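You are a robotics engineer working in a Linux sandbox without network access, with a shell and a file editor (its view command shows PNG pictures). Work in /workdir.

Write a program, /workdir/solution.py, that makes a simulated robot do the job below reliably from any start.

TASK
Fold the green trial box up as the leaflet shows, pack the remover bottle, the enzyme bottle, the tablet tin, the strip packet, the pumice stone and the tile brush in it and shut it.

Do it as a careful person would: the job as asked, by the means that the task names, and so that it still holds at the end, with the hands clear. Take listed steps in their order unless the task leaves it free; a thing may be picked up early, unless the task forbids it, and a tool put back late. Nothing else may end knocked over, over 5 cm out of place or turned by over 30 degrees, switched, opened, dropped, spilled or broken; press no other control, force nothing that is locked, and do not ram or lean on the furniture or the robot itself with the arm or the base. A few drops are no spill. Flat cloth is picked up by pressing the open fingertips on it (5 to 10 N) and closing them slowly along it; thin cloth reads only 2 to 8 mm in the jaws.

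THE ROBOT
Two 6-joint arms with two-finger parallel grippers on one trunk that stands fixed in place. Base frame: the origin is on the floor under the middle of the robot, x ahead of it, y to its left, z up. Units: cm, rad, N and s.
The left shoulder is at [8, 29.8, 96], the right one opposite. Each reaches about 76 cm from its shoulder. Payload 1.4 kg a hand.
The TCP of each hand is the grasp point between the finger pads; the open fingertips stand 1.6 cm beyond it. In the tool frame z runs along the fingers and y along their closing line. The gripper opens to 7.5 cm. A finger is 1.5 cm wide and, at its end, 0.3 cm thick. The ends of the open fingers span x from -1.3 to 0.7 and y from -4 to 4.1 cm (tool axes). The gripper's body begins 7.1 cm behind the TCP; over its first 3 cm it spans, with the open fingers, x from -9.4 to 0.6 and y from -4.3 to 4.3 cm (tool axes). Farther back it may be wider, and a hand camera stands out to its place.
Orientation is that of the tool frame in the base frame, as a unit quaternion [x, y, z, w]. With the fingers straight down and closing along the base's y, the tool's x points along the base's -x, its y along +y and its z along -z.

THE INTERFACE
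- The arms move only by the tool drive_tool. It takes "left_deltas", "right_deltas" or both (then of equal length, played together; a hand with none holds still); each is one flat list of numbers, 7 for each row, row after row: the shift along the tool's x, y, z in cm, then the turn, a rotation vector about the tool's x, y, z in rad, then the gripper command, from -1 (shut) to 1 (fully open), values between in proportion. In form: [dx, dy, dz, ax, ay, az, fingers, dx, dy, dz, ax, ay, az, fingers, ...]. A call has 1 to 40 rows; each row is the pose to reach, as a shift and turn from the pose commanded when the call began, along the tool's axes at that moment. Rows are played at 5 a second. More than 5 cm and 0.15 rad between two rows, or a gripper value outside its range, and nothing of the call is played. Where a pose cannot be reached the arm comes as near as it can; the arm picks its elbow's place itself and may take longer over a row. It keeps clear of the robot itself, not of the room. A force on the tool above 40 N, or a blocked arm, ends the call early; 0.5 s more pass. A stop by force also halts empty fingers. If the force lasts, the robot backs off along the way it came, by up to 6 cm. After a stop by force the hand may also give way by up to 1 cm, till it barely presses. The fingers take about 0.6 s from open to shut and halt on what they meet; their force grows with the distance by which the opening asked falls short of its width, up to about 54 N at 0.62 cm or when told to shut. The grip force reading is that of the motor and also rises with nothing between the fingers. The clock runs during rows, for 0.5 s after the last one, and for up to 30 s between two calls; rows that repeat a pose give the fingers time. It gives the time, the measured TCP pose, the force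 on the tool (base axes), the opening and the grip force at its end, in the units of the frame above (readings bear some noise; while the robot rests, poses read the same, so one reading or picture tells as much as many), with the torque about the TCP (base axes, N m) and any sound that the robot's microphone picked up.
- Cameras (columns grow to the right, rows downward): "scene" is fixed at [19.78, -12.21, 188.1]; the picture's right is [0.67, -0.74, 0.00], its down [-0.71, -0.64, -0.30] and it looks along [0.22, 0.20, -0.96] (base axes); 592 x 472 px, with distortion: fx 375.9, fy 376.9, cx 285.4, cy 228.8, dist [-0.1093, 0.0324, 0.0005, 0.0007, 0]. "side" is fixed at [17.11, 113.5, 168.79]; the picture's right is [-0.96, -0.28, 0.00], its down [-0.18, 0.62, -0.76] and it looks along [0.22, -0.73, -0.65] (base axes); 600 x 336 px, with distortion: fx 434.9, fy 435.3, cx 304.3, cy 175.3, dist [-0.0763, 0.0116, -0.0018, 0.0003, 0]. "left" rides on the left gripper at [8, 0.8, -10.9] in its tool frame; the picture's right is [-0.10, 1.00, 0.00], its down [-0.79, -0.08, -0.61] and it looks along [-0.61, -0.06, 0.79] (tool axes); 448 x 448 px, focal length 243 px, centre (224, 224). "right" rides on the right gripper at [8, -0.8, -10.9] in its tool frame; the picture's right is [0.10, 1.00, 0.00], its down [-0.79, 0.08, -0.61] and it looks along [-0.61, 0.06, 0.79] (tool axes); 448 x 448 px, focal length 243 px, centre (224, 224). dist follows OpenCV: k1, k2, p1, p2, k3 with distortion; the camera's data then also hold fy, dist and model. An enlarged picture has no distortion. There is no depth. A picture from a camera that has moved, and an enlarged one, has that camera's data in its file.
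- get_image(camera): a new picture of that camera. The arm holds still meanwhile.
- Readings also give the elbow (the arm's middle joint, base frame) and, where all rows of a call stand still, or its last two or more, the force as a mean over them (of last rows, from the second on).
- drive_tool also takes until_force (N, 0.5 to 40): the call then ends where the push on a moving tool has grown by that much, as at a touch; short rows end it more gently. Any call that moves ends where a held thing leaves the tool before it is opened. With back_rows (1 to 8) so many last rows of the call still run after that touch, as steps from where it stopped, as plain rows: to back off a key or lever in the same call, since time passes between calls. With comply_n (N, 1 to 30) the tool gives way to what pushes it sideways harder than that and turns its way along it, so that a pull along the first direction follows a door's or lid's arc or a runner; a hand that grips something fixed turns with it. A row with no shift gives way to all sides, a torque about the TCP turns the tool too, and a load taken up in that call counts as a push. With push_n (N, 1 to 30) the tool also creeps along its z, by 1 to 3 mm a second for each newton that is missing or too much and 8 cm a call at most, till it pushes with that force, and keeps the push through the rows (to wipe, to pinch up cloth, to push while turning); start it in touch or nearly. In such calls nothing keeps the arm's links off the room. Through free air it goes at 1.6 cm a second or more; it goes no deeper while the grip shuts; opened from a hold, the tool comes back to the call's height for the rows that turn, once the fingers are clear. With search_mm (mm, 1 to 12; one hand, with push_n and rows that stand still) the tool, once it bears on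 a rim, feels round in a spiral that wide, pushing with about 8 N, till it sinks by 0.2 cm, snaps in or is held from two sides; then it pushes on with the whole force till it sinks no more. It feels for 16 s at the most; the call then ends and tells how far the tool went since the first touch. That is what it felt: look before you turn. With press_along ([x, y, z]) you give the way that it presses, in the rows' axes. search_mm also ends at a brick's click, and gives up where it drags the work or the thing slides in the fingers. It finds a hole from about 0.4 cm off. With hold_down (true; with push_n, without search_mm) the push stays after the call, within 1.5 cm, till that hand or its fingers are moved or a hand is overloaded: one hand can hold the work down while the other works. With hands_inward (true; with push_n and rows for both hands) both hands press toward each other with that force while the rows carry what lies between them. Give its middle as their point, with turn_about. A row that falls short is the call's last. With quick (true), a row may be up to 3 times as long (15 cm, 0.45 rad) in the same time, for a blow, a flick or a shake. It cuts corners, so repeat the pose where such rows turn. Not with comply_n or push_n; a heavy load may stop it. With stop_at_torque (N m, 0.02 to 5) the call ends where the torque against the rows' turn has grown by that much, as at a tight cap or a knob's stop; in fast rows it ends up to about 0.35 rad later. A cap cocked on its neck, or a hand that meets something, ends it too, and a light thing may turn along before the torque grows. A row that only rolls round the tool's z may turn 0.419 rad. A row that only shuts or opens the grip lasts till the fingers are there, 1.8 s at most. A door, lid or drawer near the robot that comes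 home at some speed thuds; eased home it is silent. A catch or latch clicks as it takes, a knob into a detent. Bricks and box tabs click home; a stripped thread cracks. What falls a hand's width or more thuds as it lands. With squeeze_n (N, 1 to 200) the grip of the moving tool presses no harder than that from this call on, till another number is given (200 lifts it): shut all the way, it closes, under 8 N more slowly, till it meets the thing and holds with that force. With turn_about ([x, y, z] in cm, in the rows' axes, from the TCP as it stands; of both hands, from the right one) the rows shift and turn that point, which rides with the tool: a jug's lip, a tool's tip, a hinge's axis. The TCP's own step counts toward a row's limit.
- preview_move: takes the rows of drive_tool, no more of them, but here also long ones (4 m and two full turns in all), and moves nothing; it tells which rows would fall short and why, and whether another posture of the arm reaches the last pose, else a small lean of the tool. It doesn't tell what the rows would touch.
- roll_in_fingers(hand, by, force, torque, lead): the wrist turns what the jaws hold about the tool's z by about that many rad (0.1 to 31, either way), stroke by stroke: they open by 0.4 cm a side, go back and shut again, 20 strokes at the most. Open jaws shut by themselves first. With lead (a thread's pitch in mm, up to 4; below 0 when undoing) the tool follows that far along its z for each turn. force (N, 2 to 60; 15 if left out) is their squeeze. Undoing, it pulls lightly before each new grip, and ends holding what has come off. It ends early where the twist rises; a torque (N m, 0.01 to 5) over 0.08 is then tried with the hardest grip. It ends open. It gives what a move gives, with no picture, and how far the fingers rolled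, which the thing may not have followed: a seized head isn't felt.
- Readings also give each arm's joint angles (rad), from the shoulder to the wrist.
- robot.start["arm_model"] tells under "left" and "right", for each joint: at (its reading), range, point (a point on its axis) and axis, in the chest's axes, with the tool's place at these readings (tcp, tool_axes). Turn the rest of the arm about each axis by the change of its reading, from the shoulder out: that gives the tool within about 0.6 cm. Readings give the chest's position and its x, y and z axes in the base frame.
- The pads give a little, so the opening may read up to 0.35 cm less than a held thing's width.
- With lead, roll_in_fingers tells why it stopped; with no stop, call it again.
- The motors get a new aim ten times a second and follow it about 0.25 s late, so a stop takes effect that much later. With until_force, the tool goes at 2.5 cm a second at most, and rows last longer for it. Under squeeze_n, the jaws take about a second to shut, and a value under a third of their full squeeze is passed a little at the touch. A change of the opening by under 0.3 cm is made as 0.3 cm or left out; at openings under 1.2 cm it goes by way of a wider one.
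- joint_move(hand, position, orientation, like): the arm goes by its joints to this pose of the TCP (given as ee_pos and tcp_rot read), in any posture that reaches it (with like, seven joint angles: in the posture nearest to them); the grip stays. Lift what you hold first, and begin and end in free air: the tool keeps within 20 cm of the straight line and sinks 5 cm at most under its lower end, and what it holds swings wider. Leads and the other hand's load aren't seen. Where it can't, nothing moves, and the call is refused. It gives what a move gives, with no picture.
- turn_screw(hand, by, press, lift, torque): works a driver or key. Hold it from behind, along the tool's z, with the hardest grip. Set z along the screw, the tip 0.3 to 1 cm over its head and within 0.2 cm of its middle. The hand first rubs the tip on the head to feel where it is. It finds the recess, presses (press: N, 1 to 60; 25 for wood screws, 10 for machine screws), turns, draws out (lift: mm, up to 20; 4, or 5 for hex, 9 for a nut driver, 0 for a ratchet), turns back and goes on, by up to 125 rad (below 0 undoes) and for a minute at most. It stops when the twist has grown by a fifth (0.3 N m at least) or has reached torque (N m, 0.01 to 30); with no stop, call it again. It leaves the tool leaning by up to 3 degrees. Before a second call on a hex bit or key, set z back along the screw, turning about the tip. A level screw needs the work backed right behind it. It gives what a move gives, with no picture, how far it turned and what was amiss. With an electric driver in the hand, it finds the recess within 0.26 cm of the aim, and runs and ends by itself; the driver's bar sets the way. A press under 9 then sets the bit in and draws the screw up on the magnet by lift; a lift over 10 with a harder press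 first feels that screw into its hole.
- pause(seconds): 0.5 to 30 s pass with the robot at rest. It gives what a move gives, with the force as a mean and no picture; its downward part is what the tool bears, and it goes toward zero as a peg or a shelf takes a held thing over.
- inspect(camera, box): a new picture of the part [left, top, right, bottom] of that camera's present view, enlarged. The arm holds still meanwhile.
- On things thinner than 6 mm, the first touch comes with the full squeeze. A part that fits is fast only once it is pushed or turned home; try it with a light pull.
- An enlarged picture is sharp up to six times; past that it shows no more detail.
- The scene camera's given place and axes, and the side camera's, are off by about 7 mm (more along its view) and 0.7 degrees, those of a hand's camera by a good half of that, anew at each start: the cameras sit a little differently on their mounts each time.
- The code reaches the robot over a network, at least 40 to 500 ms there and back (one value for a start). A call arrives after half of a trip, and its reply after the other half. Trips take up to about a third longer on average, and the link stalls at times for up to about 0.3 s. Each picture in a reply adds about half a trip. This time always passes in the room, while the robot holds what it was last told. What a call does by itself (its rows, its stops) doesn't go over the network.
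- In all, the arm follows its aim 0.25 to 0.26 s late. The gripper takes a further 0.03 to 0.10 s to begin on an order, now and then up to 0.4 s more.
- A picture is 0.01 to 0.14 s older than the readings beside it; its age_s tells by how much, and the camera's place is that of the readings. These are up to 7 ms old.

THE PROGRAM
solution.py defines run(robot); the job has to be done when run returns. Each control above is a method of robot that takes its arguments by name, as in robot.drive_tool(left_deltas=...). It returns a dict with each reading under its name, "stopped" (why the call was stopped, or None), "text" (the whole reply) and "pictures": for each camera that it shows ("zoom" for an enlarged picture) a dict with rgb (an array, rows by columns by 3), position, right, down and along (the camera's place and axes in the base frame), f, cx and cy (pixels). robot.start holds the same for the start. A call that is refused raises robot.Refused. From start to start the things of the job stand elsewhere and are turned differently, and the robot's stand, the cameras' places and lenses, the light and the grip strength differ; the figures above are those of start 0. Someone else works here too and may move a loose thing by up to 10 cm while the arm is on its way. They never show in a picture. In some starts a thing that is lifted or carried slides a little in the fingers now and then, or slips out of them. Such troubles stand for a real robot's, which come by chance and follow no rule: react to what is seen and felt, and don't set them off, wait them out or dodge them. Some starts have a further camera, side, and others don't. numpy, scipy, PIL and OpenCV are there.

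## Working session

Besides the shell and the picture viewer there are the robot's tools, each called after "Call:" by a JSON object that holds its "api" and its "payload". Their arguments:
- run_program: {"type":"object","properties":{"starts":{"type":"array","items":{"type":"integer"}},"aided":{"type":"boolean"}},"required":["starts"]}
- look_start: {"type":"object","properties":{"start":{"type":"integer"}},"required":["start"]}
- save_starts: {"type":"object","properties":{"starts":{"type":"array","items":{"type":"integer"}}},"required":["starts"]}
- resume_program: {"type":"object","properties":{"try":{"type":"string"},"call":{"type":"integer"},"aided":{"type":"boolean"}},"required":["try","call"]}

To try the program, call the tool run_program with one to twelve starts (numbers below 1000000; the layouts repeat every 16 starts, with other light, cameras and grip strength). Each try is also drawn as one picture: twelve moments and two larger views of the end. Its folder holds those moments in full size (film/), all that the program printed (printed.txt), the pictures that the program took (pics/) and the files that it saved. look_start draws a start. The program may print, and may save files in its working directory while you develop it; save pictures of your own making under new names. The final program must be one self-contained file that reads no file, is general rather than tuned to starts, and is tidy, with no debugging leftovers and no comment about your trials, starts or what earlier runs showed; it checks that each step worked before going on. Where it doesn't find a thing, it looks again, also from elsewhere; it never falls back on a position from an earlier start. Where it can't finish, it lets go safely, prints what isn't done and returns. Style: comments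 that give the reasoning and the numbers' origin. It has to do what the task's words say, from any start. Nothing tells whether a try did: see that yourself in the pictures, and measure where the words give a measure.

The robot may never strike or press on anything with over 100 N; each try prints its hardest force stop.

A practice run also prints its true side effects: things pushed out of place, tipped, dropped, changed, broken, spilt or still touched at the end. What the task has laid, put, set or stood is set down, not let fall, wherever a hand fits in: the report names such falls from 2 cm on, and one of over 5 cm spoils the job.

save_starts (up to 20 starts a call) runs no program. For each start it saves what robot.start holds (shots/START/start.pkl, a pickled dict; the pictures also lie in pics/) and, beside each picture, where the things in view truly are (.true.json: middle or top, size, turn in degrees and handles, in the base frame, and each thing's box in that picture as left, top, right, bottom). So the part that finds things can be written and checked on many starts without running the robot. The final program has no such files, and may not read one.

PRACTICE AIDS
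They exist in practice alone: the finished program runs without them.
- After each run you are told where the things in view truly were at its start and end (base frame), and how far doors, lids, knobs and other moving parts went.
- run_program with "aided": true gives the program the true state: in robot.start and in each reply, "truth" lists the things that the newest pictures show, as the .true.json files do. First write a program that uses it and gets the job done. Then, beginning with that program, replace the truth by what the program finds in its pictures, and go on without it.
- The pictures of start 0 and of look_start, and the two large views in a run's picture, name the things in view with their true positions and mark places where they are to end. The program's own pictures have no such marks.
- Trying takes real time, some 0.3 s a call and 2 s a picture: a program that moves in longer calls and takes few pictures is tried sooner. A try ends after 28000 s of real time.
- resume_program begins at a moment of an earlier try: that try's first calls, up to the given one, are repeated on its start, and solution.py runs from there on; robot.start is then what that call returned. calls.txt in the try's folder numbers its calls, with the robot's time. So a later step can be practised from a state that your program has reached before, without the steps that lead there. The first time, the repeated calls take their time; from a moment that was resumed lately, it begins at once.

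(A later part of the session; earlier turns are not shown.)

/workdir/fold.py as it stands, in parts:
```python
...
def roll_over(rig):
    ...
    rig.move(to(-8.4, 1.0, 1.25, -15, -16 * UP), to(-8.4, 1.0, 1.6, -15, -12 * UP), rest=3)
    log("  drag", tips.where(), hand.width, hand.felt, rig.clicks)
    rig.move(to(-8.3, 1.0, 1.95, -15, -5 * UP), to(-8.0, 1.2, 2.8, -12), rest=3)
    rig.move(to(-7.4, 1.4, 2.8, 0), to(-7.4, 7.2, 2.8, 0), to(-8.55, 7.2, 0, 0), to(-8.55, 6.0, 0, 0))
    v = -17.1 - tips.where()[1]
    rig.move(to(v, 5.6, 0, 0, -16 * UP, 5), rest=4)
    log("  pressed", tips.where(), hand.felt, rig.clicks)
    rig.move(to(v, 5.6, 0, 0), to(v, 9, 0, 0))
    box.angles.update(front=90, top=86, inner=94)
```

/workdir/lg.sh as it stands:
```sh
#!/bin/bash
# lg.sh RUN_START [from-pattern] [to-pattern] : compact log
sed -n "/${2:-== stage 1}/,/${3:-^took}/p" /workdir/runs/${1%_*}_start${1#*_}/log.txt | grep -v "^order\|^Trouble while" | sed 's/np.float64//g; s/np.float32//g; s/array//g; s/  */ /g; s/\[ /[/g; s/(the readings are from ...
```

```bash
cd /workdir && cat calib.py && sed -n 1,110p vis.py
```

```text
from rig import *

ERROR_PRIOR = np.r_[[0.04] * 6, 0.008, 0.02, 0.008, 1.5, 0.8, 0.8, [0.4] * 3, [0.006] * 3]
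MOUNT_PRIOR = np.r_[[0.6] * 3, [0.009] * 3]
EYE, SIGHT = np.array([8, 0, -10.9]), unit([-0.27, 0, 0.96])
LEAFLET_WIDTH = 44
PLAN = np.dstack(np.meshgrid(np.arange(0, 90, 0.5), np.arange(-60, 60, 0.5), [TABLE], indexing="ij"))


def locate(box, views, reach, turns):
    """Move the box to where its shape fits the green in one of these views best; returns how well (1 at best)."""
    score, shift, yaw = max((search(view, (view.card + 1) / 2, view.card * 0 + 1, box.plates(), box.p, box.R, reach, np.radians(turns), 0.5, 2) for view in views),
                            key=lambda found: found[0])
    box.place(*box.at(*shift)[:2], wrap(box.yaw + yaw))
    return score


def refine(box, views, free, spans):
    """Fit the box's place and the free fold angles; the other folds may have crept by a few degrees."""
    names = [name for name in PANELS if name in free or box.angles.get(name)]

    def state(x):
        p, R, poses = np.r_[x[:2], TABLE], turn(UP, x[2]), panel_poses(dict(zip(names, np.degrees(x[3:]))))
        return [(view.R.T @ R, view.R.T @ (p - view.p), poses) for view in views]
    fit = align(views, state, np.r_[box.p[:2], box.yaw, [rad(box.angles.get(name, 0)) for name in names]],
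                np.r_[1, 1, 0.05, [rad(6 if name in free else 2.5) for name in names]], spans)
    box.place(*fit.x[:3])
    box.angles.update({name: angle if name.endswith(" ear") else max(angle, 0) for name, angle in zip(names, np.degrees(fit.x[3:])) if name in free})
    return fit


def scan(box, views, name):
    """Try a fold at all its angles. Each is scored by the green (cm2) that the box then covers and by the brown cut edge (cm) under the panel's rim."""
    number, expected = list(PANELS).index(name), box.angles.get(name, 0)
    least, most = (-51, 10 if expected < 20 else 97) if name.endswith(" ear") else (0, 82 if name == "flap" else 97)
    angles = np.arange(least, most, 3.0)
    scores = -np.abs(angles - expected) / 20
    for view in views:
        card = cv2.resize(np.nan_to_num(view.card), None, fx=0.5, fy=0.5, interpolation=cv2.INTER_AREA)
        area = (2 * np.linalg.norm(box.cloud([name]).mean(0) - view.p) / view.f[0]) ** 2
        for k, angle in enumerate(angles):
            state = *box.seen_from(view), panel_poses({**box.angles, name: angle})
            line = rim(view, *state)
            green = across(view.tint[..., 0], part_of(line, line.panel == number), np.arange(-0.6, 0.9, 0.1))
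            ridge = np.nan_to_num(np.minimum(green[:, :-8], green[:, 8:]) - green[:, 4:-4]).max(1, initial=0)
            scores[k] += area * (card * view.mask(faces(*state), 0.5)).sum() + np.clip(ridge / 0.2 - 0.3, 0, 1).sum()
    box.angles[name] = angles[scores.argmax()]
    return scores.max() - scores[np.abs(angles - box.angles[name]) > 20].max()


def sees_box(hand, box):
    eye, axes = hand.camera(hand.links_now())
    C = (box.cloud() - eye) @ axes
    return np.mean((np.abs(C[:, 0]) < 0.9 * C[:, 2]) & (np.abs(C[:, 1] + 0.35 * C[:, 2]) < 0.55 * C[:, 2])) > 0.12


def free_hands(rig):
    return [hand for hand in rig.hands.values() if not (rig.holder and rig.holder.hand is hand)]


def vantage(rig, hands, place, way, distance):
    """Bring a hand's camera to where it sees this place from that distance, looking as nearly as possible along way."""
    def options():
        for hand, azimuth, tilt, spin in product(hands, range(0, 360, 45), (5, 20, 35, 50), range(-135, 181, 45)):
            R = leaning(azimuth, tilt, spin)
            pose = To(hand, place, R, EYE + distance * SIGHT, 7.5 if hand.load is None else hand.opening, np.zeros(3), 1)
            yield 4 * np.linalg.norm(R @ SIGHT - unit(way)), pose, [pose]
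    padded = [cloud + 1.5 * UP for cloud in (*rig.obstacles.values(), rig.box.cloud())]
    pose = Site(padded, other=rig.holder and rig.holder.hand.body_now()).choose(options()).result
    if pose:
        rig.go(pose)
        return rig.look(pose.hand.name)


def observe(rig, *free):
    """Find where the box is now and how far these folds stand; look again from elsewhere while that stays unclear."""
    box, angles = rig.box, dict(rig.box.angles)
    place = *box.p[:2], box.yaw
    views = [rig.zoom("scene", box.cloud(), 20)] + [rig.look(hand.name) for hand in free_hands(rig) if sees_box(hand, box)]
    for attempt in range(4):
        if attempt == 1:
            views += [rig.zoom("side", box.cloud(), 20)] if "side" in rig.fixed else []
        elif attempt == 2:
            views += filter(None, [vantage(rig, free_hands(rig), box.cloud(free or PANELS).mean(0), -UP, 30)])
        elif attempt == 3:
            for hand in free_hands(rig):
                rig.park(hand)
            views = [rig.zoom(camera, box.cloud(), 50) for camera in rig.fixed]
        box.place(*place)
        box.angles = dict(angles)
        if refine(box, views, (), (2, 1.2)).share < 0.55:
            box.place(*place)
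            locate(box, [view for view in views if view.camera in rig.fixed], 12, range(-36, 37, 3))
            refine(box, views, (), (2, 1.2))
        sure = [scan(box, views, name) for name in free]
        fit = refine(box, views, free, (1.2, 0.7, 0.5))
        log("  observe", attempt, [view.camera for view in views], fit.count, np.array(fit.shares), fit.spread[:2], np.array(sure), box.p[:2] - place[:2], round(np.degrees(box.yaw - place[2]), 1))
        if fit.share > 0.7 - 0.03 * attempt and fit.count > 50 and fit.spread[:2].max() < 0.3 and (attempt > 1 or min(sure[:1], default=9) > 2):
            peek("observed", views, free)
            return apart(box, Frame(*place))
    peek("observed", views, free)
    raise Trouble("the box can't be made out")


def find_room(view, box):
    """The leaflet, as a cloud of points, and the table's near edge."""
    tint = sample(view.tint, view.project(PLAN))
    green, blue = tint[..., 0], tint[..., 1]
    blank = Cloud(box.cloud()).tree.query(PLAN, distance_upper_bound=2)[0] < 1
    wood, paper = (np.abs(green) < 0.07) & (np.abs(blue + 0.04) < 0.15) | blank & (green > 0.2), (blue > 0.15) & (green < 0.22)
    x, y = PLAN[..., 0], PLAN[..., 1]
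    plan, feet = (1.0 * paper - wood).astype(np.float32), []
    for yaw in np.radians(range(-20, 21, 2)):
        u, v, _ = np.moveaxis((PLAN[:41, :121] - PLAN[20, 60]) @ turn(UP, yaw), -1, 0)
        strip = (u > 0) & (u < 4)
        sheet, before, flanks = strip & (np.abs(v) < LEAFLET_WIDTH / 2), (u > -3) & (u < 0) & (np.abs(v) < 26), strip & (np.abs(np.abs(v) - LEAFLET_WIDTH / 2 - 2.5) < 2)
        pattern = sheet / sheet.sum() - 0.6 * before / before.sum() - 0.4 * flanks / flanks.sum()
        score = cv2.filter2D(plan, -1, pattern.astype(np.float32)) * (x > box.p[0] + 12) * (x < 82) * (np.abs(y) < 30)
        feet.append((score.max(), x.flat[score.argmax()], y.flat[score.argmax()], yaw))
    score, *foot = max(feet)
    foot = Frame(*foot)
    width, length = (a.ravel() for a in np.meshgrid(np.arange(-22, 23.0), np.arange(0, 32.0)))
    leaflet = np.column_stack([length * np.sin(rad(32)), width, length * np.cos(rad(32))]) @ foot.R.T + foot.p
    share = np.cumsum((wood | (green > 0.35)).mean(1))
    rows = np.arange(16, 72)
    return score, leaflet, x[rows[np.argmax(share[rows + 6] - 2 * share[rows] + share[rows - 6])], 0]


def card_cast(views):
    """The table's colour in a camera, which has a cast of its own, from that of the card."""
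    return WOOD + np.median(np.concatenate([view.tint[view.card > 0.9] for view in views]), 0) - CARD_TINT


def find_blank(rig):
    """Find the flat blank, and correct the fixed cameras' places so that they agree on it."""
    box = Box(42, 0, 0)
    if locate(box, [rig.look(camera) for camera in rig.fixed], 24, range(-180, 180, 3)) < 0.5:
        raise Trouble("the blank isn't to be seen")
    views, poses = [rig.zoom(camera, box.cloud(), 15) for camera in rig.fixed], panel_poses({})
    for view in views:
        view.card[view.mask(faces(*box.seen_from(view), poses)) == 0] = np.nan
        if np.sum(view.card > 0.9) > 2000:
            rig.wood[view.camera] = card_cast([view])
    views = [rig.zoom(camera, box.cloud(), 15) for camera in rig.fixed]

    def cameras(x):
        return [(view.p + error[:3], view.R @ rotmat(error[3:])) for view, error in zip(views, x[3:].reshape(-1, 6))]

    def state(x):
        return [(R.T @ turn(UP, x[2]), R.T @ (np.r_[x[:2], TABLE] - p), poses) for p, R in cameras(x)]
    fit = align(views, state, np.r_[box.p[:2], box.yaw, np.zeros(6 * len(views))], np.r_[3, 3, 0.1, np.tile(MOUNT_PRIOR, len(views))], (4, 4, 2.5, 1.5, 0.8, 0.5))
    log("blank", fit.x[:2], np.degrees(fit.x[2]).round(1), fit.count, np.array(fit.shares))
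    if fit.share < 0.6:
        raise Trouble("the blank's outline can't be made out")
    for view, (p, R) in zip(views, cameras(fit.x)):
        rig.fixed[view.camera].p, rig.fixed[view.camera].R = p, R
    rig.box = Box(*fit.x[:3])


def survey_poses(rig, hand, count):
    """Postures from which the hand's camera sees the blank, as unlike each other as can be."""
    box, rng, options = rig.box, np.random.default_rng(1), []
    site = Site([*rig.obstacles.values(), box.cloud()], other=hand.other.body_now())
    for _ in range(3000):
        p = box.at(rng.uniform(-14, 14), rng.uniform(-15, 15) + 6 * hand.side, rng.uniform(9, 18))
        spin = rng.uniform(0, 2 * np.pi)
        R = frame([rng.uniform(-0.4, 0.7), rng.uniform(-0.7, 0.7), -1], [np.cos(spin), np.sin(spin), 0])
        eye, sight = p + R @ EYE, R @ SIGHT
        if sight[2] < -0.5 and np.linalg.norm(eye + sight * (TABLE - eye[2]) / sight[2] - box.at(0, 5, 0)) < 16:
            pose = To(hand, p, R, np.zeros(3), 7.5, np.zeros(3), 1)
            if site.rate(0, pose, [pose]).margin > 3 and pose.joints()[2] > 0.7:
                options.append(pose.joints())
        if len(options) == 50:
            break
    poses = [min(options, key=lambda q: np.abs(q - [0.6, 0.4, 1.8, 0.8, 1.57, 0]).sum())]
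    while len(poses) < count:
        poses.append(max(options, key=lambda q: min(np.linalg.norm((q - c) * [2, 2, 2, 1.5, 2, 0.7]) for c in poses)))
    return poses


def calibrate(hand, shots, box, spans):
    poses = panel_poses(box.angles)

    def state(x):
        hand.set_error(x)
        return [(R.T @ box.R, R.T @ (box.p - p), poses) for p, R in (hand.camera(view.q) for view in shots)]
    fit = align(shots, state, np.zeros(18), ERROR_PRIOR, spans, hand.error)
    hand.set_error(fit.x)
    return fit


def survey(rig, hand):
    """Fit the arm's errors to pictures of the blank that its camera takes from a dozen postures."""
    for _ in range(3):
        hand.set_error(np.zeros(18))
        rig.wood.pop(hand.name, None)
        poses, shots = survey_poses(rig, hand, 12), []
        while poses:
            rig.travel(hand, poses.pop(int(np.argmin([np.abs(q - hand.goal).max() for q in poses]))), 7.5)
            shots.append(rig.look(hand.name))
            calibrate(hand, shots, rig.box, (4, 4, 3, 2, 1, 0.6) if len(shots) < 4 else (2.5, 1.2, 0.6))
        fit = calibrate(hand, shots, rig.box, (0.6, 0.4))
        rig.wood[hand.name] = card_cast(shots)
        log("CAL", hand.name, round(fit.share, 2), np.array(fit.shares), hand.error * np.r_[[1000] * 9, [1] * 6, [1000] * 3])
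        rig.park(hand)
        if observe(rig) < 0.7 and fit.share > 0.8:
            return
    raise Trouble(f"the {hand.name} arm's camera doesn't agree with the blank")


def get_bearings(rig):
    rig.swing({hand: [np.r_[hand.goal[0], PARK[1:]], PARK] for hand in rig.hands.values()}, 7.5)
    find_blank(rig)
    rooms = [find_room(rig.look(camera), rig.box) for camera in rig.fixed]
    _, rig.obstacles["leaflet"], rig.edge = max(rooms, key=lambda room: room[0])
    log("room", [(round(room[0], 2), room[1][22, :2], room[2]) for room in rooms])
from core import *

CARD = 0.25


def mirrored(points):
    return [(-u, v) for u, v in points[::-1]]


def symmetric(half):
    return half + mirrored(half)


def _panels():
    P = {"base": (None, (0, -9.25), (1, 0), symmetric([(10.15, -9.15), (10.15, 9.15)])),
         "front": ("base", (0, -9.15), (-1, 0), symmetric([(10.2, -14.4), (10.2, -9.15)])),
         "top": ("front", (0, -14.48), (-1, 0), symmetric([(9.72, -15.17), (9.75, -14.4)])),
         "inner": ("top", (0, -15.17), (-1, 0), symmetric([(3.7, -20.29), (3.95, -20.59), (7.1, -20.59), (7.35, -20.29), (9.42, -20.29), (9.72, -15.17)])),
         "back": ("base", (0, 9.15), (1, 0), symmetric([(10.1, 9.15), (10.1, 14.4)])),
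         "lid": ("back", (0, 14.45), (1, 0), symmetric([(9.68, 14.4), (9.68, 31.72)])),
         "flap": ("lid", (0, 31.74), (1, 0), symmetric([(9.08, 31.72), (7.89, 36.12)]))}
    side = [(10.15, -8.75), (15.3, -8.75), (15.3, 8.75), (10.15, 8.75)]
    ear = [(10.45, 8.75), (15.1, 8.75), (15.1, 12.75), (14.13, 14.65), (10.45, 14.65)]
    wing = [(9.68, 15.1), (10.5, 15.28), (11.38, 15.83), (12.3, 16.83), (13.18, 18.15), (14.06, 20.0),
            (14.06, 29.26), (9.68, 31.06)]
    for name, s in (("far", 1), ("near", -1)):
        flip = (lambda points: points) if s > 0 else mirrored
        P[name] = ("base", (s * 10.15, 0), (0, -s), flip(side))
        P[name + " back ear"] = (name, (0, 8.8), (1, 0), flip(ear))
        P[name + " front ear"] = (name, (0, -8.8), (-1, 0), flip([(u, -v) for u, v in ear[::-1]]))
        P[name + " wing"] = ("lid", (s * 9.69, 0), (0, -s), flip(wing))
    return P


PANELS = _panels()


def panel_poses(angles):
    """Each panel's (R, t) from the flat blank's mid-plane to the box frame; angles in degrees."""
    poses = {}
    for name, (parent, pivot, axis, _) in PANELS.items():
        R, t = poses[parent] if parent else (np.eye(3), np.array([0, 0, CARD / 2]))
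        a = angles.get(name, 0.0)
        if a:
            r, c = turn((*axis, 0), np.radians(a)), np.array([*pivot, 0.0])
            R, t = R @ r, t + R @ (c - r @ c)
        poses[name] = R, t
    return poses


def _rim(spacing=0.8):
    names, points, tangents = [], [], []
    for k, (_, _, _, corners) in enumerate(PANELS.values()):
        corners = np.array(corners, float)
        for a, b in zip(corners, np.roll(corners, -1, 0)):
            n = max(1, int(round(np.linalg.norm(b - a) / spacing)))
            for t in (np.arange(n) + 0.5) / n:
                names.append(k), points.append([*(a + t * (b - a)), 0]), tangents.append([*unit(b - a), 0])
    return np.array(names), np.array(points), np.array(tangents)


RIM_PANEL, RIM_POINT, RIM_TANGENT = _rim()
CORNERS = [np.array([(u, v, 0) for u, v in panel[3]]) for panel in PANELS.values()]


def folded(poses, flat, panel):
    """Points of the flat blank, each on its panel (by number), in the box frame."""
    turns, shifts = (np.array(part)[panel] for part in zip(*poses.values()))
    return np.einsum("nij,nj->ni", turns, flat) + shifts


WOOD = np.array([-0.10, -0.35])
CARD_TINT = np.array([0.47, 0.42])


def pose_of(pic):
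    return np.array(pic["position"], float), Rotation.from_matrix(np.column_stack([pic["right"], pic["down"], pic["along"]])).as_matrix()


class View:
    def __init__(self, pic, wood=WOOD):
        self.p, self.R = pose_of(pic)
        self.f = np.array([pic["f"], pic.get("fy", pic["f"])], float)
        self.c = np.array([pic["cx"], pic["cy"]], float) - 0.5
        self.dist, self.distant = pic.get("dist"), self.p[2] > TABLE + 70
        self.rgb = cv2.GaussianBlur(pic["rgb"].astype(np.float32), (0, 0), 0.8)
        self.size = np.array(self.rgb.shape[1::-1])
        logs = np.log(self.rgb + 6)
        logs[..., 0] = np.where(self.rgb[..., 0] > 248, np.maximum(logs[..., 0], logs[..., 1] - wood[0]), logs[..., 0])
        self.tint = (logs[..., 1:] - logs[..., :1] - wood).astype(np.float32)
        self.tint[self.rgb.min(2) > 245] = 0.09, 0.26
        green, blue, light = self.tint[..., 0], self.tint[..., 1], self.rgb.mean(2)
        card, table = (green > 0.35) & (blue < green + 0.3), np.hypot(green, blue) < 0.12
        dark = max(1.15 * np.percentile(light[card], 75) if card.sum() > 2000 else 0, 0.72 * np.median(light[table]) if table.sum() > 2000 else 0)
        self.tint[(light < min(dark, 170) * (1 if self.distant else 0.5)) & (np.abs(green - 0.09) < 0.11) & (np.abs(blue - 0.33) < 0.2)] = np.nan
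        self.nearest = None
        self.card = np.where(blue < green + 0.3, np.clip((green - 0.27) / 0.08, -1, 1), np.nan)

    def lens(self, C):
        """Pixels of points given in the camera's frame."""
        xy = C[..., :2] / np.maximum(C[..., 2:], 0.01)
        if self.dist is not None:
            k1, k2, p1, p2, _ = self.dist
            x, y = xy[..., 0], xy[..., 1]
            r = np.minimum(x * x + y * y, 2.0)
            f = 1 + k1 * r + k2 * r * r
            xy = np.stack([x * f + 2 * p1 * x * y + p2 * (r + 2 * x * x), y * f + p1 * (r + 2 * y * y) + 2 * p2 * x * y], -1)
        return np.clip(xy * self.f + self.c, -3e4, 3e4)

    def project(self, X):
```

```bash
cd /workdir && for s in 9 12 4 11 14 2 5 6 3; do echo "=== $s"; W=200 ./lg.sh 067_$s "== stage 6" "== stage 7" | grep -i "wing\|pinched\|STOP\|TROUB" | grep -v "^PLAN\|^STEP" | sed 's/front=90//; s/.[BF]E=[-0-9]*//g; s/inner=[0-9]*//; s/top=[0-9]*//; s/err \[[^]]*\]//; s/  */ /g'; done
```

```text
=== 9
 pinched 0.2 [0.09 0.31 0.62]
 [453] held: fwing=145 flap=-22 lid=-2 
 [456 t1229] est [40.39 -4. ] 30.4 {'fwing': 84} TRUE far=90 fwing=84 flap=-9 
 [458 t1229] est [40.38 -3.99] 30.4 {'back': 30} TRUE far=90 fwing=84 flap=-9 
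 pinched 0.2 [-0.66 -0.12 1.06]
 [463] held: flap=-22 lid=-3 nwing=145 
 [466 t1261] est [39.92 -3.85] 29.5 {'nwing': 80} TRUE far=91 flap=-10 nwing=84 
 pinched 0.21 [-0.38 0.6 0.84]
 [473] held: flap=122 lid=4 nwing=84 
 [476 t1296] est [39.2 3.11] 6.2 {'flap': 70} TRUE far=91 flap=69 nwing=84 
=== 12
 pinched 0.2 [-0.19 0.28 1.38]
 [333] held: fwing=146 flap=-17 lid=-2 
 [336 t869] est [39.83 -4.62] 29.1 {'fwing': 84} TRUE fwing=84 flap=-6 near=90 
 [338 t869] est [39.82 -4.64] 29.1 {'back': 25} TRUE fwing=84 flap=-6 near=90 
 pinched 0.2 [-0.82 -0.18 1.71]
 [343] held: flap=-21 lid=-2 nwing=145 
 [346 t898] est [39.51 -4.24] 28.9 {'nwing': 87} TRUE near=90 nwing=84 
 pinched 0.22 [0.59 1.04 -0.36]
 [353] held: flap=124 nwing=84 
=== 4
 pinched 0.21 [0.03 1.1 1.08]
 [343] held: fwing=145 flap=-14 lid=-2 
 [346 t890] est [39.71 -5.62] 29.2 {'fwing': 90} TRUE fwing=83 near=89 
 [348 t890] est [39.72 -5.67] 29.1 {'back': 27} TRUE fwing=83 near=89 
 pinched 0.21 [-0.48 -0.26 1.52]
 [353] held: flap=-12 lid=-3 nwing=145 
 [356 t918] est [39.53 -5.72] 29.1 {'nwing': 83} TRUE near=89 nwing=84 
 pinched 0.21 [-0.01 1.18 -0.46]
 [363] held: flap=124 lid=2 nwing=84 
=== 11
 pinched 0.23 [-0.37 -0.37 0.77]
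 [358] held: fwing=146 flap=-18 lid=-2 
 [361 t947] est [39.69 -3.87] 29.9 {'fwing': 90} TRUE far=90 fwing=84 flap=-7 
 [363 t947] est [39.68 -3.86] 30.0 {'back': 26} TRUE far=90 fwing=84 flap=-7 
 pinched 0.23 [-0.17 -0.2 1.19]
 [368] held: flap=-16 lid=-3 nwing=145 
 [371 t976] est [39.45 -3.89] 29.5 {'nwing': 87} TRUE far=90 nwing=83 
 pinched 0.23 [0.34 1.39 -0.32]
 [378] held: flap=124 lid=2 nwing=83 
=== 14
 pinched 0.19 [-0.41 0.21 1.01]
 [304] held: fwing=146 flap=-20 lid=-2 
 [307 t742] est [40.46 -3.43] 30.2 {'fwing': 83} TRUE fwing=83 flap=-8 near=89 
 [309 t742] est [40.46 -3.44] 30.1 {'back': 25} TRUE fwing=83 flap=-8 near=89 
 pinched 0.19 [-0.51 0.04 1.26]
 [314] held: flap=-14 lid=-3 nwing=146 
 [317 t769] est [40.24 -3.28] 30.2 {'nwing': 87} TRUE flap=-2 near=89 nwing=83 
 pinched 0.21 [0.37 1.94 -0.34]
 [324] held: flap=124 lid=2 nwing=83 
=== 2
 pinched 0.22 [-0.38 0.29 1.02]
 [299] held: fwing=146 flap=-13 
 [302 t854] VISBAD ['far wing'] [40.49 -3.4 ] 29.9 {'fwing': 93} TRUE fwing=85 near=90 
 [304 t854] est [40.48 -3.41] 29.9 {'back': 28} TRUE fwing=85 near=90 
 pinched 0.22 [-0.23 -0.12 1.23]
 [309] held: flap=-9 lid=-2 nwing=145 
 [312 t886] est [40.37 -3.45] 30.1 {'nwing': 83} TRUE near=90 nwing=84 
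 pinched 0.22 [0.53 2.06 -0.2 ]
 [319] held: flap=124 lid=2 nwing=84 
=== 5
 pinched 0.22 [-0.43 0.14 1.25]
 [327] held: fwing=147 flap=-21 lid=-2 
 [330 t811] est [39.21 -5.37] 29.1 {'fwing': 83} TRUE fwing=84 flap=-8 near=89 
 [332 t811] est [39.18 -5.36] 29.1 {'back': 25} TRUE fwing=84 flap=-8 near=89 
 pinched 0.22 [-0.59 -0.21 1.3 ]
 [337] held: flap=-19 nwing=145 
 [340 t840] est [39.12 -4.98] 29.4 {'nwing': 84} TRUE near=89 nwing=83 
 pinched 0.22 [-0.34 0.66 0.97]
 [347] held: flap=123 lid=4 nwing=83 
 [350 t873] est [38.61 0.76] 6.5 {'flap': 64} TRUE flap=66 near=89 nwing=83 
=== 6
 pinched 0.2 [-0.09 0.28 1.28]
 [336] held: fwing=146 flap=-16 lid=-2 
 [339 t825] est [38.57 -2.69] 29.5 {'fwing': 87} TRUE fwing=83 flap=-4 near=89 
 [341 t825] est [38.57 -2.72] 29.6 {'back': 25} TRUE fwing=83 flap=-4 near=89 
 pinched 0.2 [-0.77 0.22 1.08]
 [346] held: flap=-10 lid=-4 nwing=145 
 [349 t854] est [38.07 -2.54] 29.5 {'nwing': 84} TRUE near=89 nwing=83 
 pinched 0.2 [0.51 1.77 -0.34]
 [357] held: flap=125 lid=2 nwing=83 
=== 3
 pinched 0.22 [-0.22 0.31 0.92]
 [317] held: fwing=146 flap=-18 
 [320 t744] est [40.19 -3.8 ] 29.8 {'fwing': 86} TRUE far=90 fwing=83 flap=-6 
 [322 t744] est [40.2 -3.83] 29.8 {'back': 26} TRUE far=90 fwing=83 flap=-6 
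 pinched 0.18 [-0.02 -0.09 1.22]
 [327] held: flap=-12 lid=-2 nwing=146 
 [330 t772] est [39.86 -3.62] 29.1 {'nwing': 87} TRUE far=90 flap=-2 nwing=83 
 pinched 0.22 [0.14 1.66 -0.4 ]
 [337] held: flap=123 lid=3 nwing=83 
```

```bash
cd /workdir && ls runs/067_start4 runs/067_start4/film runs/067_start12 | head -70; cat mont.py
```

```text
runs/067_start12:
calls.txt
film
film.png
log.txt
obs
pics
printed.txt
shut299_right.png
shut462_right.png
shut466_right.png
shut468_right.png
shut470_right.png
shut472_right.png
shut490_right.png
shut494_right.png
shut496_right.png
shut498_right.png
shut500_right.png
solution.py

runs/067_start4:
calls.txt
film
film.png
log.txt
obs
pics
printed.txt
shut311_right.png
shut474_right.png
shut478_right.png
shut480_right.png
shut482_right.png
shut484_right.png
solution.py

runs/067_start4/film:
00_0s.png
01_38s.png
02_85s.png
03_115s.png
04_207s.png
05_294s.png
06_420s.png
07_582s.png
08_803s.png
09_947s.png
10_1107s.png
11_1274s.png
import sys, cv2, numpy as np, os
def mont(out, files, cols=2, scale=1.0, label=True):
    ims=[cv2.imread(f) if isinstance(f,str) else f for f in files]
    ims=[cv2.resize(i,None,fx=scale,fy=scale,interpolation=cv2.INTER_AREA if scale<1 else cv2.INTER_CUBIC) for i in ims]
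    h=max(i.shape[0] for i in ims); w=max(i.shape[1] for i in ims)
    rows=(len(ims)+cols-1)//cols
    M=np.zeros((rows*h,cols*w,3),np.uint8)
    for k,i in enumerate(ims):
        r,c=divmod(k,cols); M[r*h:r*h+i.shape[0],c*w:c*w+i.shape[1]]=i
        if label and isinstance(files[k],str): cv2.putText(M,os.path.basename(files[k])[:-4],(c*w+4,r*h+14),0,0.5,(0,255,255),1)
    cv2.imwrite(out,M)
if __name__=='__main__':
    mont(sys.argv[1], sys.argv[4:], int(sys.argv[2]), float(sys.argv[3]))
```

```bash
cd /workdir && mkdir -p v && ls runs/067_start14/shut* runs/067_start9/shut* runs/067_start11/shut* && python mont.py v/m.png 3 1.0 runs/067_start4/shut474_right.png runs/067_start12/shut462_right.png runs/067_start9/shut608_right.png runs/067_start14/shut430_right.png runs/067_start11/shut516_right.png runs/067_start4/shut478_right.png
```

```text
runs/067_start11/shut324_right.png
runs/067_start11/shut516_right.png
runs/067_start11/shut520_right.png
runs/067_start11/shut522_right.png
runs/067_start11/shut524_right.png
runs/067_start11/shut526_right.png
runs/067_start11/shut529_right.png
runs/067_start14/shut272_right.png
runs/067_start14/shut430_right.png
runs/067_start14/shut434_right.png
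runs/067_start14/shut436_right.png
runs/067_start14/shut438_right.png
runs/067_start14/shut440_right.png
runs/067_start14/shut443_right.png
runs/067_start9/shut421_right.png
runs/067_start9/shut608_right.png
runs/067_start9/shut612_right.png
runs/067_start9/shut614_right.png
runs/067_start9/shut616_right.png
runs/067_start9/shut618_right.png
runs/067_start9/shut621_right.png
runs/067_start9/shut624_right.png
```

View /workdir/v/m.png

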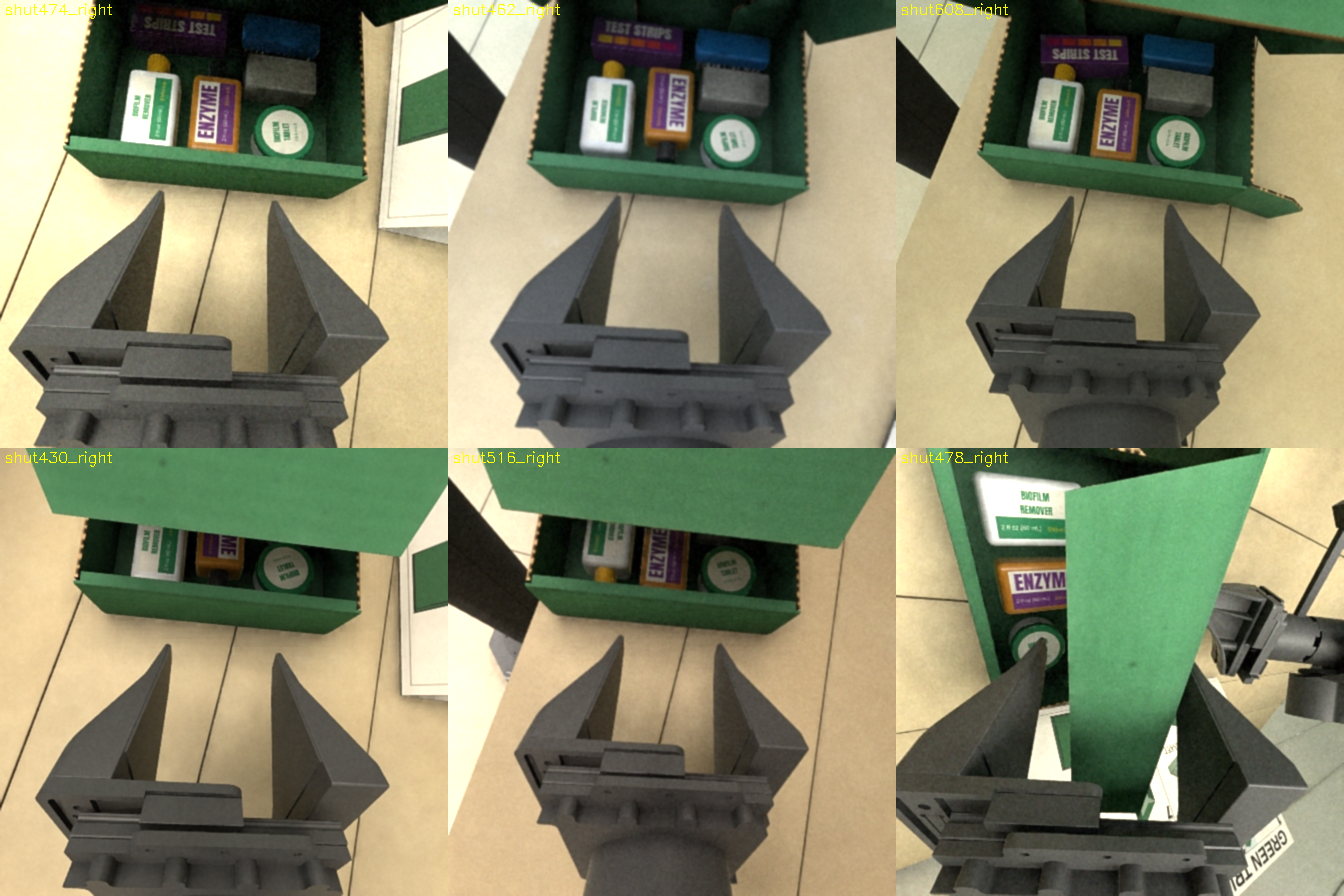

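```bash
cd /workdir && cat runs/067_start11/printed.txt | tail -5 | cut -c1-600; ls runs/067_start11/pics | tail -24 | tr '\n' ' '; python mont.py v/m.png 3 0.8 runs/067_start11/shut520_right.png runs/067_start11/shut522_right.png runs/067_start11/shut526_right.png runs/067_start11/shut529_right.png $(ls runs/067_start11/pics/*zoom*.png | tail -2); W=200 ./lg.sh 067_9 "== stage 3" "== stage 5" | grep -v "^ observe\|^PLAN"
```

```text
581_right.json 581_right.png 584_right.json 584_right.png 587_zoom.json 587_zoom.png 588_right.json 588_right.png 590_zoom.json 590_zoom.png 591_right.json 591_right.png 592_zoom.json 592_zoom.png 596_right.json 596_right.png 598_zoom.json 598_zoom.png 599_zoom.json 599_zoom.png 600_zoom.json 600_zoom.png 601_zoom.json 601_zoom.png STEP == stage 3 @353 t928 16:13
STEP right the far side @353 t928 16:13
 hold left [0. 4. 0.] [-0.31 0.04 -0.1 ] [0.15 -0.56 20.05]
 [360 t950] est [38.83 1.08] 3.9 {} err [0.07 0.09 -0.72] TRUE far=83 fBE=87 fFE=-42 front=0 near=86 nBE=86 nFE=85
 nudged [-0.27 -0.36 -0.66]
 [362] nudged: far=92 fBE=87 fFE=-34 front=0 near=86 nBE=86
 [365 t958] VISBAD ['pose'] [38.37 1.1 ] 2.9 {} err [-0.38 0.15 -1.66] TRUE far=92 fBE=87 fFE=-34 front=0 near=86 nBE=86 nFE=85
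STEP right the near side @365 t958 16:14
 hold left [0. 4. 0.] [-0.56 0.03 -0.14] [-0.28 -0.06 19.41]
 [372 t982] est [38.83 1.18] 3.9 {} err [0.08 0.18 -0.69] TRUE far=92 fBE=87 front=0 near=86 nBE=86 nFE=85
 nudged [0.26 0.04 -0.03]
 [374] nudged: far=92 fBE=87 front=0 near=92 nBE=86 nFE=85
 [377 t990] est [38.87 1.09] 4.0 {} err [0.11 0.1 -0.62] TRUE far=92 fBE=87 front=0 near=92 nBE=85 nFE=85
STEP fold the front @377 t990 16:15
front [2.5 -20.29 0. ] [-1. 0. -0.] [0. 0.71 -0.71]
 [380 t996] est [38.67 1.03] 3.5 {'front': 3} err [-0.09 0.05 -1.08] TRUE far=92 fBE=87 front=0 near=92 nBE=85
 down [-0.11 -0.11 -0.14] level 0.0
 [383] pried: far=92 fBE=87 front=1 near=91 nBE=85
 down [-0.08 0.05 0. ] level -0.14
 [386] pried: far=92 fBE=86 front=1 near=91 nBE=85
 under [-0.04 -3.48 0.22] [0.89 -14.92 2.74]
TROUBLE the finger didn't get under the front
 [394 t1042] est [38.89 1.35] 3.7 {'front': 2} err [0.15 0.25 -0.92] TRUE 
STEP fold the front @394 t1042 16:18
 hold left [0. 4. 0.] [-0.44 0.08 -0.16] [-0.5 6.35 22.02]
front [2.5 -20.29 0. ] [-1. 0. -0.] [0. 0.71 -0.71]
 [399 t1057] est [38.84 1.07] 3.9 {'front': 4} err [-0.02 0.09 -0.7 ] TRUE far=92 fBE=86 front=1 near=91 nBE=85
 down [-0.05 -0.18 -0.1 ] level 0.0
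 [402] pried: far=92 fBE=86 front=1 near=91 nBE=85
 down [-0.02 -0.01 0. ] level -0.1
 [405] pried: far=92 fBE=86 front=2 near=91 nBE=85
 under [0.03 -2.12 0.19] [1.36 -11.29 0.36]
 up [0.31 -0.22 0.2 ]
 [409] held: far=87 fBE=86 front=86 inner=4 near=89 nBE=85 top=6
 [412 t1096] est [38.8 1.19] 3.9 {'front': 49} err [-0.05 0.21 -0.73] TRUE far=85 fBE=86 front=46 near=89 nBE=85
STEP == stage 4 @412 t1096 16:20
STEP roll the inner wall over @412 t1096 16:20
 hold left [0. 7.5 0. ] [-1. 0.32 -0.32] [-1.78 1.96 20.68]
 [418 t1110] VISBAD ['pose'] [38.92 1.91] 4.2 {} err [0.12 0.92 -0.37] TRUE far=85 fBE=86 front=46 near=89 nBE=85
 shut [-0.06 -9.27 3.08] 1.57 [-2.23 -6.99 7.27] 0
 [421] shut: back=5 fBE=86 front=91 inner=105 near=90 nBE=85 nFE=91 top=69
 # 422 ['heard:click, click']
 drag [-0.22 -9.85 1.59] 1.72 [0.93 -0.64 12.73] 2
 pressed [-0.66 -8.52 2.09] [0.39 1.11 2.24] 2
 [428 t1137] est [39.02 0.88] 3.9 {'front': 90} err [0.25 -0.02 0.34] TRUE fBE=86 front=90 inner=99 near=90 nBE=85 nFE=90 top=80
STEP == stage 5 @428 t1137 16:21
```

View /workdir/v/m.png

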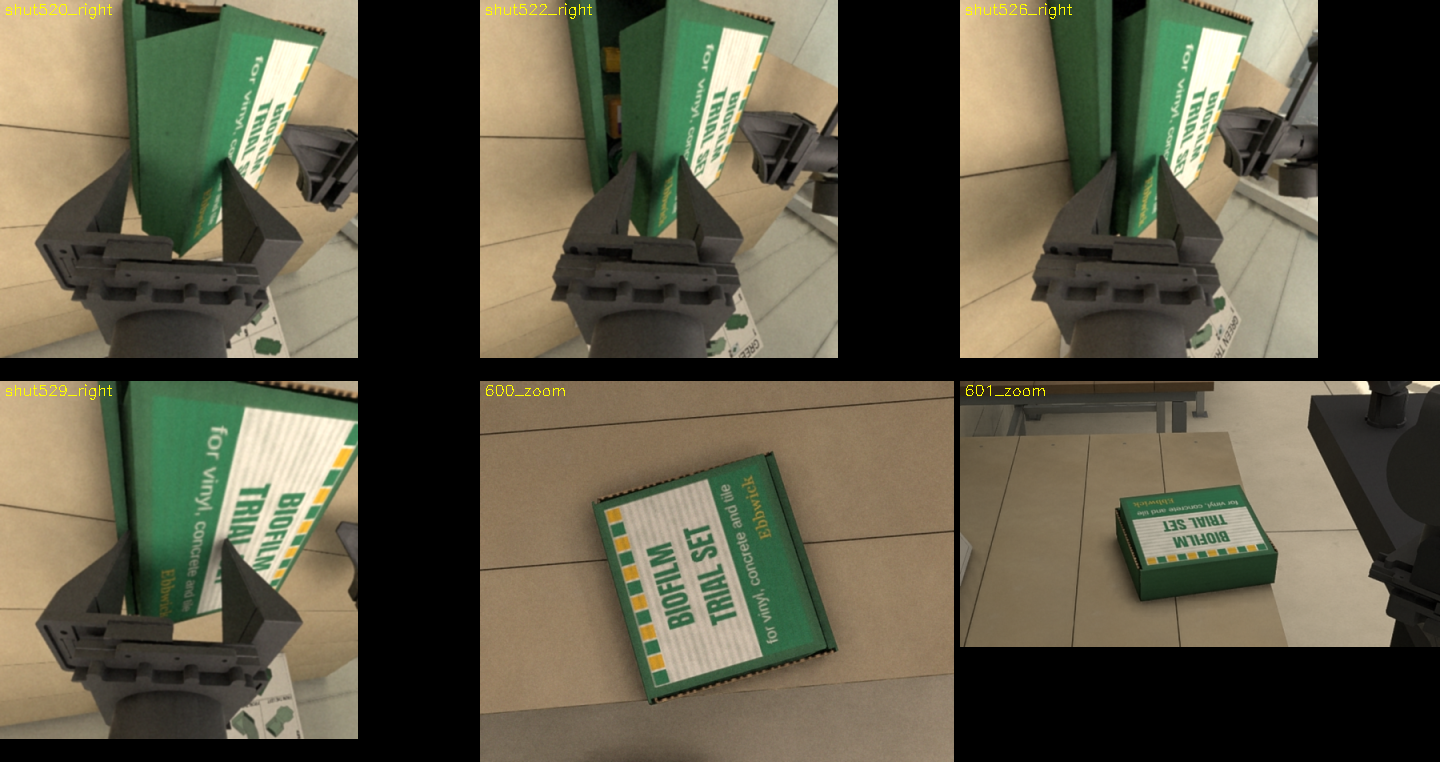

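```bash
cd /workdir && W=200 ./lg.sh 067_11 "== stage 7" "== stage 8" | grep "item err\|STEP\|put\|laid\|TROUB" | cut -c1-130 | head -50; W=220 ./lg.sh 067_9 "== stage 2" "== stage 3" | grep -v "^PLAN"
```

```text
STEP == stage 7 @386 t1021 16:15
STEP pack the remover bottle @386 t1021 16:15
 [388] item err [-0.13 0.44] -1 z 75.1 tilt 0 in box [-9.28 -33.34]
 [398] item err [0.06 -0.02] -1 z 75.4 tilt 0 in box [-5.68 -2.54]
STEP pack the enzyme bottle @400 t1050 16:17
 [402] item err [-0.34 0.02] 1 z 75.1 tilt 0 in box [4.13 -32.45]
 [412] item err [-0.06 -0.05] 0 z 75.4 tilt 0 in box [-0.23 -2.41]
STEP pack the tablet tin @414 t1076 16:18
 [416] item err [-0.12 -0.28] 71 z 75.2 tilt 0 in box [9.15 -42.39]
 [426] item err [0.16 0.08] 70 z 75.4 tilt 0 in box [5.53 -4.31]
STEP pack the strip packet @428 t1103 16:19
 [431] item err [0.52 0.29] 0 z 75.0 tilt 0 in box [23.97 53.44]
 [441] item err [-0.07 0.19] 0 z 75.3 tilt 0 in box [-3.92 5.7 ]
STEP pack the pumice stone @443 t1138 16:20
 [445] item err [0. 0.25] -1 z 75.1 tilt 0 in box [11.67 53.34]
 [456] item err [-0.05 0.16] 1 z 75.4 tilt 0 in box [5.56 1.56]
STEP pack the tile brush @459 t1169 16:20
 [461] item err [-0.21 -0.42] -2 z 75.1 tilt 0 in box [29.59 28.26]
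 [472] item err [0.23 -0.29] -1 z 75.4 tilt 0 in box [5.23 5.99]
 [477] item err [-0.26 -0.13] 2 z 75.4 tilt 0 in box [-5.73 -2.11]
 [477] item err [0.7 -0.18] 5 z 75.4 tilt 0 in box [-0.47 -2.27]
 [477] item err [0.22 0.14] 70 z 75.4 tilt 0 in box [5.38 -4.16]
 [477] item err [0.12 -0.27] -1 z 75.3 tilt 0 in box [-3.91 6.1 ]
 [477] item err [0.07 -0.17] 0 z 75.3 tilt 0 in box [-3.91 6.1 ]
 [479] item err [0.03 0.04] 1 z 75.3 tilt 0 in box [-3.91 6.1 ]
 [479] item err [0.03 -0.01] 1 z 75.3 tilt 0 in box [-3.91 6.1 ]
 [479] item err [0.11 -0.24] 0 z 75.4 tilt 0 in box [5.55 1.7 ]
 [479] item err [-0.06 0.22] -1 z 75.4 tilt 0 in box [5.25 6.13]
STEP pack the strip packet @479 t1216 16:21
 [490] item err [-0.06 0.05] 1 z 75.3 tilt 0 in box [-3.91 6.1 ]
 [500] item err [-0.07 0.18] 0 z 75.3 tilt 0 in box [-4.57 5.68]
 [505] item err [-0.36 -0.13] 1 z 75.4 tilt 0 in box [-6.37 -2.33]
 [505] item err [0.25 -0.32] 4 z 75.4 tilt 0 in box [-1.11 -2.58]
 [505] item err [0.23 0.17] 70 z 75.4 tilt 0 in box [4.71 -4.58]
 [505] item err [0.1 -0.28] -1 z 75.3 tilt 0 in box [-4.33 5.72]
 [505] item err [0.08 -0.22] 0 z 75.3 tilt 0 in box [-4.33 5.72]
 [507] item err [0.13 0.03] -1 z 75.3 tilt 0 in box [-4.33 5.72]
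 [507] item err [0.06 -0.24] 0 z 75.4 tilt 0 in box [4.98 1.29]
 [507] item err [-0.01 0.21] 1 z 75.4 tilt 0 in box [4.75 5.72]
STEP == stage 8 @507 t1292 16:23
STEP == stage 2 @305 t791 16:10
STEP fold the far back ear @305 t791 16:10
 hold right [0. -14. 0.] [-0.19 -0.09 0.05] [-0.61 0.73 14.56]
ear far back ear [-0.34 -0.94 0. ] [0. 0. -1.] [0, 0, 0]
 observe 0 ['scene', 'left'] 112 [0.96 0.95] [0.08 0.08] [3.29] [0.03 -0.1 ] -0.3
 [310 t806] est [38.92 1. ] 3.8 {'fBE': -42} err [0.05 0.01 -0.81] TRUE far=95 fBE=-41 fFE=-41 front=-0 nFE=-44
 at [0.53 -0.25 0.26] [-2.07 1.5 0.8 ]
 [313] held: far=85 fBE=153 fFE=-41 front=-0 nFE=-44
 observe 0 ['scene', 'left'] 122 [0.99 0.76] [0.11 0.08] [13.48] [0.13 0.1 ] 0.5
 [316 t820] est [39.04 1.1 ] 4.3 {'fBE': 84} err [0.18 0.1 -0.3 ] TRUE fBE=87 fFE=-41 front=-0 nFE=-44
STEP fold the near back ear @316 t820 16:10
ear near back ear [0.36 0.79 -0.5 ] [-0.06 -0.51 -0.86] [(0.07), 0, 0]
 observe 0 ['scene', 'left'] 126 [1. 1.] [0.08 0.08] [19.53] [-0.24 -0.04] -0.4
 [319 t830] est [38.8 1.07] 3.9 {'nBE': -43} err [-0.06 0.09 -0.71] TRUE fFE=-41 front=-0 near=91 nBE=-44 nFE=-44
 at [-0.55 0.28 -0.19] [-0.64 1.95 1.26]
 [322] held: fBE=87 fFE=-41 front=-0 near=86 nBE=151
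 observe 0 ['scene', 'left'] 178 [1. 0.82] [0.07 0.09] [10.93] [0.1 0.1] 0.2
 [325 t844] est [38.9 1.16] 4.1 {'nBE': 87} err [0.04 0.17 -0.55] TRUE fBE=87 fFE=-41 front=-0 nBE=86 nFE=-44
STEP fold the far front ear @325 t844 16:11
 hold left [0. 14. 0.] [-0.35 0.05 -0.04] [0.01 -0.03 15.51]
ear far front ear [0. 1. 0.] [0. 0. -1.] [(0.0), 0, 0]
 observe 0 ['scene', 'right'] 122 [0.98 1. ] [0.05 0.1 ] [0.41] [0.21 0.05] 0.5
 observe 1 ['scene', 'right', 'side'] 271 [1. 0.95 0.99] [0.05 0.07] [0.71] [0.14 0. ] 0.3
 observe 2 ['scene', 'right', 'side', 'right'] 328 [1. 1. 0.99 1. ] [0.04 0.07] [2.91] [0.1 0.04] 0.3
 [335 t877] est [39. 1.2] 4.3 {'fFE': 2} err [0.15 0.2 -0.29] TRUE far=85 fBE=87 near=85 nBE=86
 at [0.86 0.41 0.52] [-1.65 -1.43 0.41]
 [340] held: far=83 fBE=87 fFE=-42 front=-0 nBE=86
 observe 0 ['scene', 'right'] 118 [1. 0.78] [0.05 0.08] [5.46] [-0.16 -0. ] -0.3
 [343 t902] VISBAD ['far front ear'] [38.84 1.2 ] 4.0 {'fFE': 84} err [0.09 0.21 -0.63] TRUE fBE=87 fFE=-42 front=-0 nBE=86
STEP fold the near front ear @343 t902 16:13
ear near front ear [0.36 -0.79 -0.5 ] [-0.06 0.51 -0.86] [(0.07), 0, 0]
 observe 0 ['scene', 'right'] 117 [1. 0.94] [0.06 0.09] [18.18] [-0.03 -0.13] -0.1
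 [347 t914] est [38.82 1.06] 3.9 {'nFE': -40} err [0.05 0.07 -0.69] TRUE fBE=87 front=-0 near=85 nBE=86 nFE=-44
 at [-0.5 -0.33 -0.15] [0.21 -1.32 1.24]
 [350] held: fBE=87 front=-0 near=87 nBE=86 nFE=150
 observe 0 ['scene', 'right'] 159 [1. 0.73] [0.06 0.1 ] [7.61] [0.03 0.05] 0.0
 [353 t928] est [38.84 1.11] 3.9 {'nFE': 84} err [0.08 0.12 -0.66] TRUE fBE=87 front=-0 nBE=86 nFE=85
STEP == stage 3 @353 t928 16:13
```

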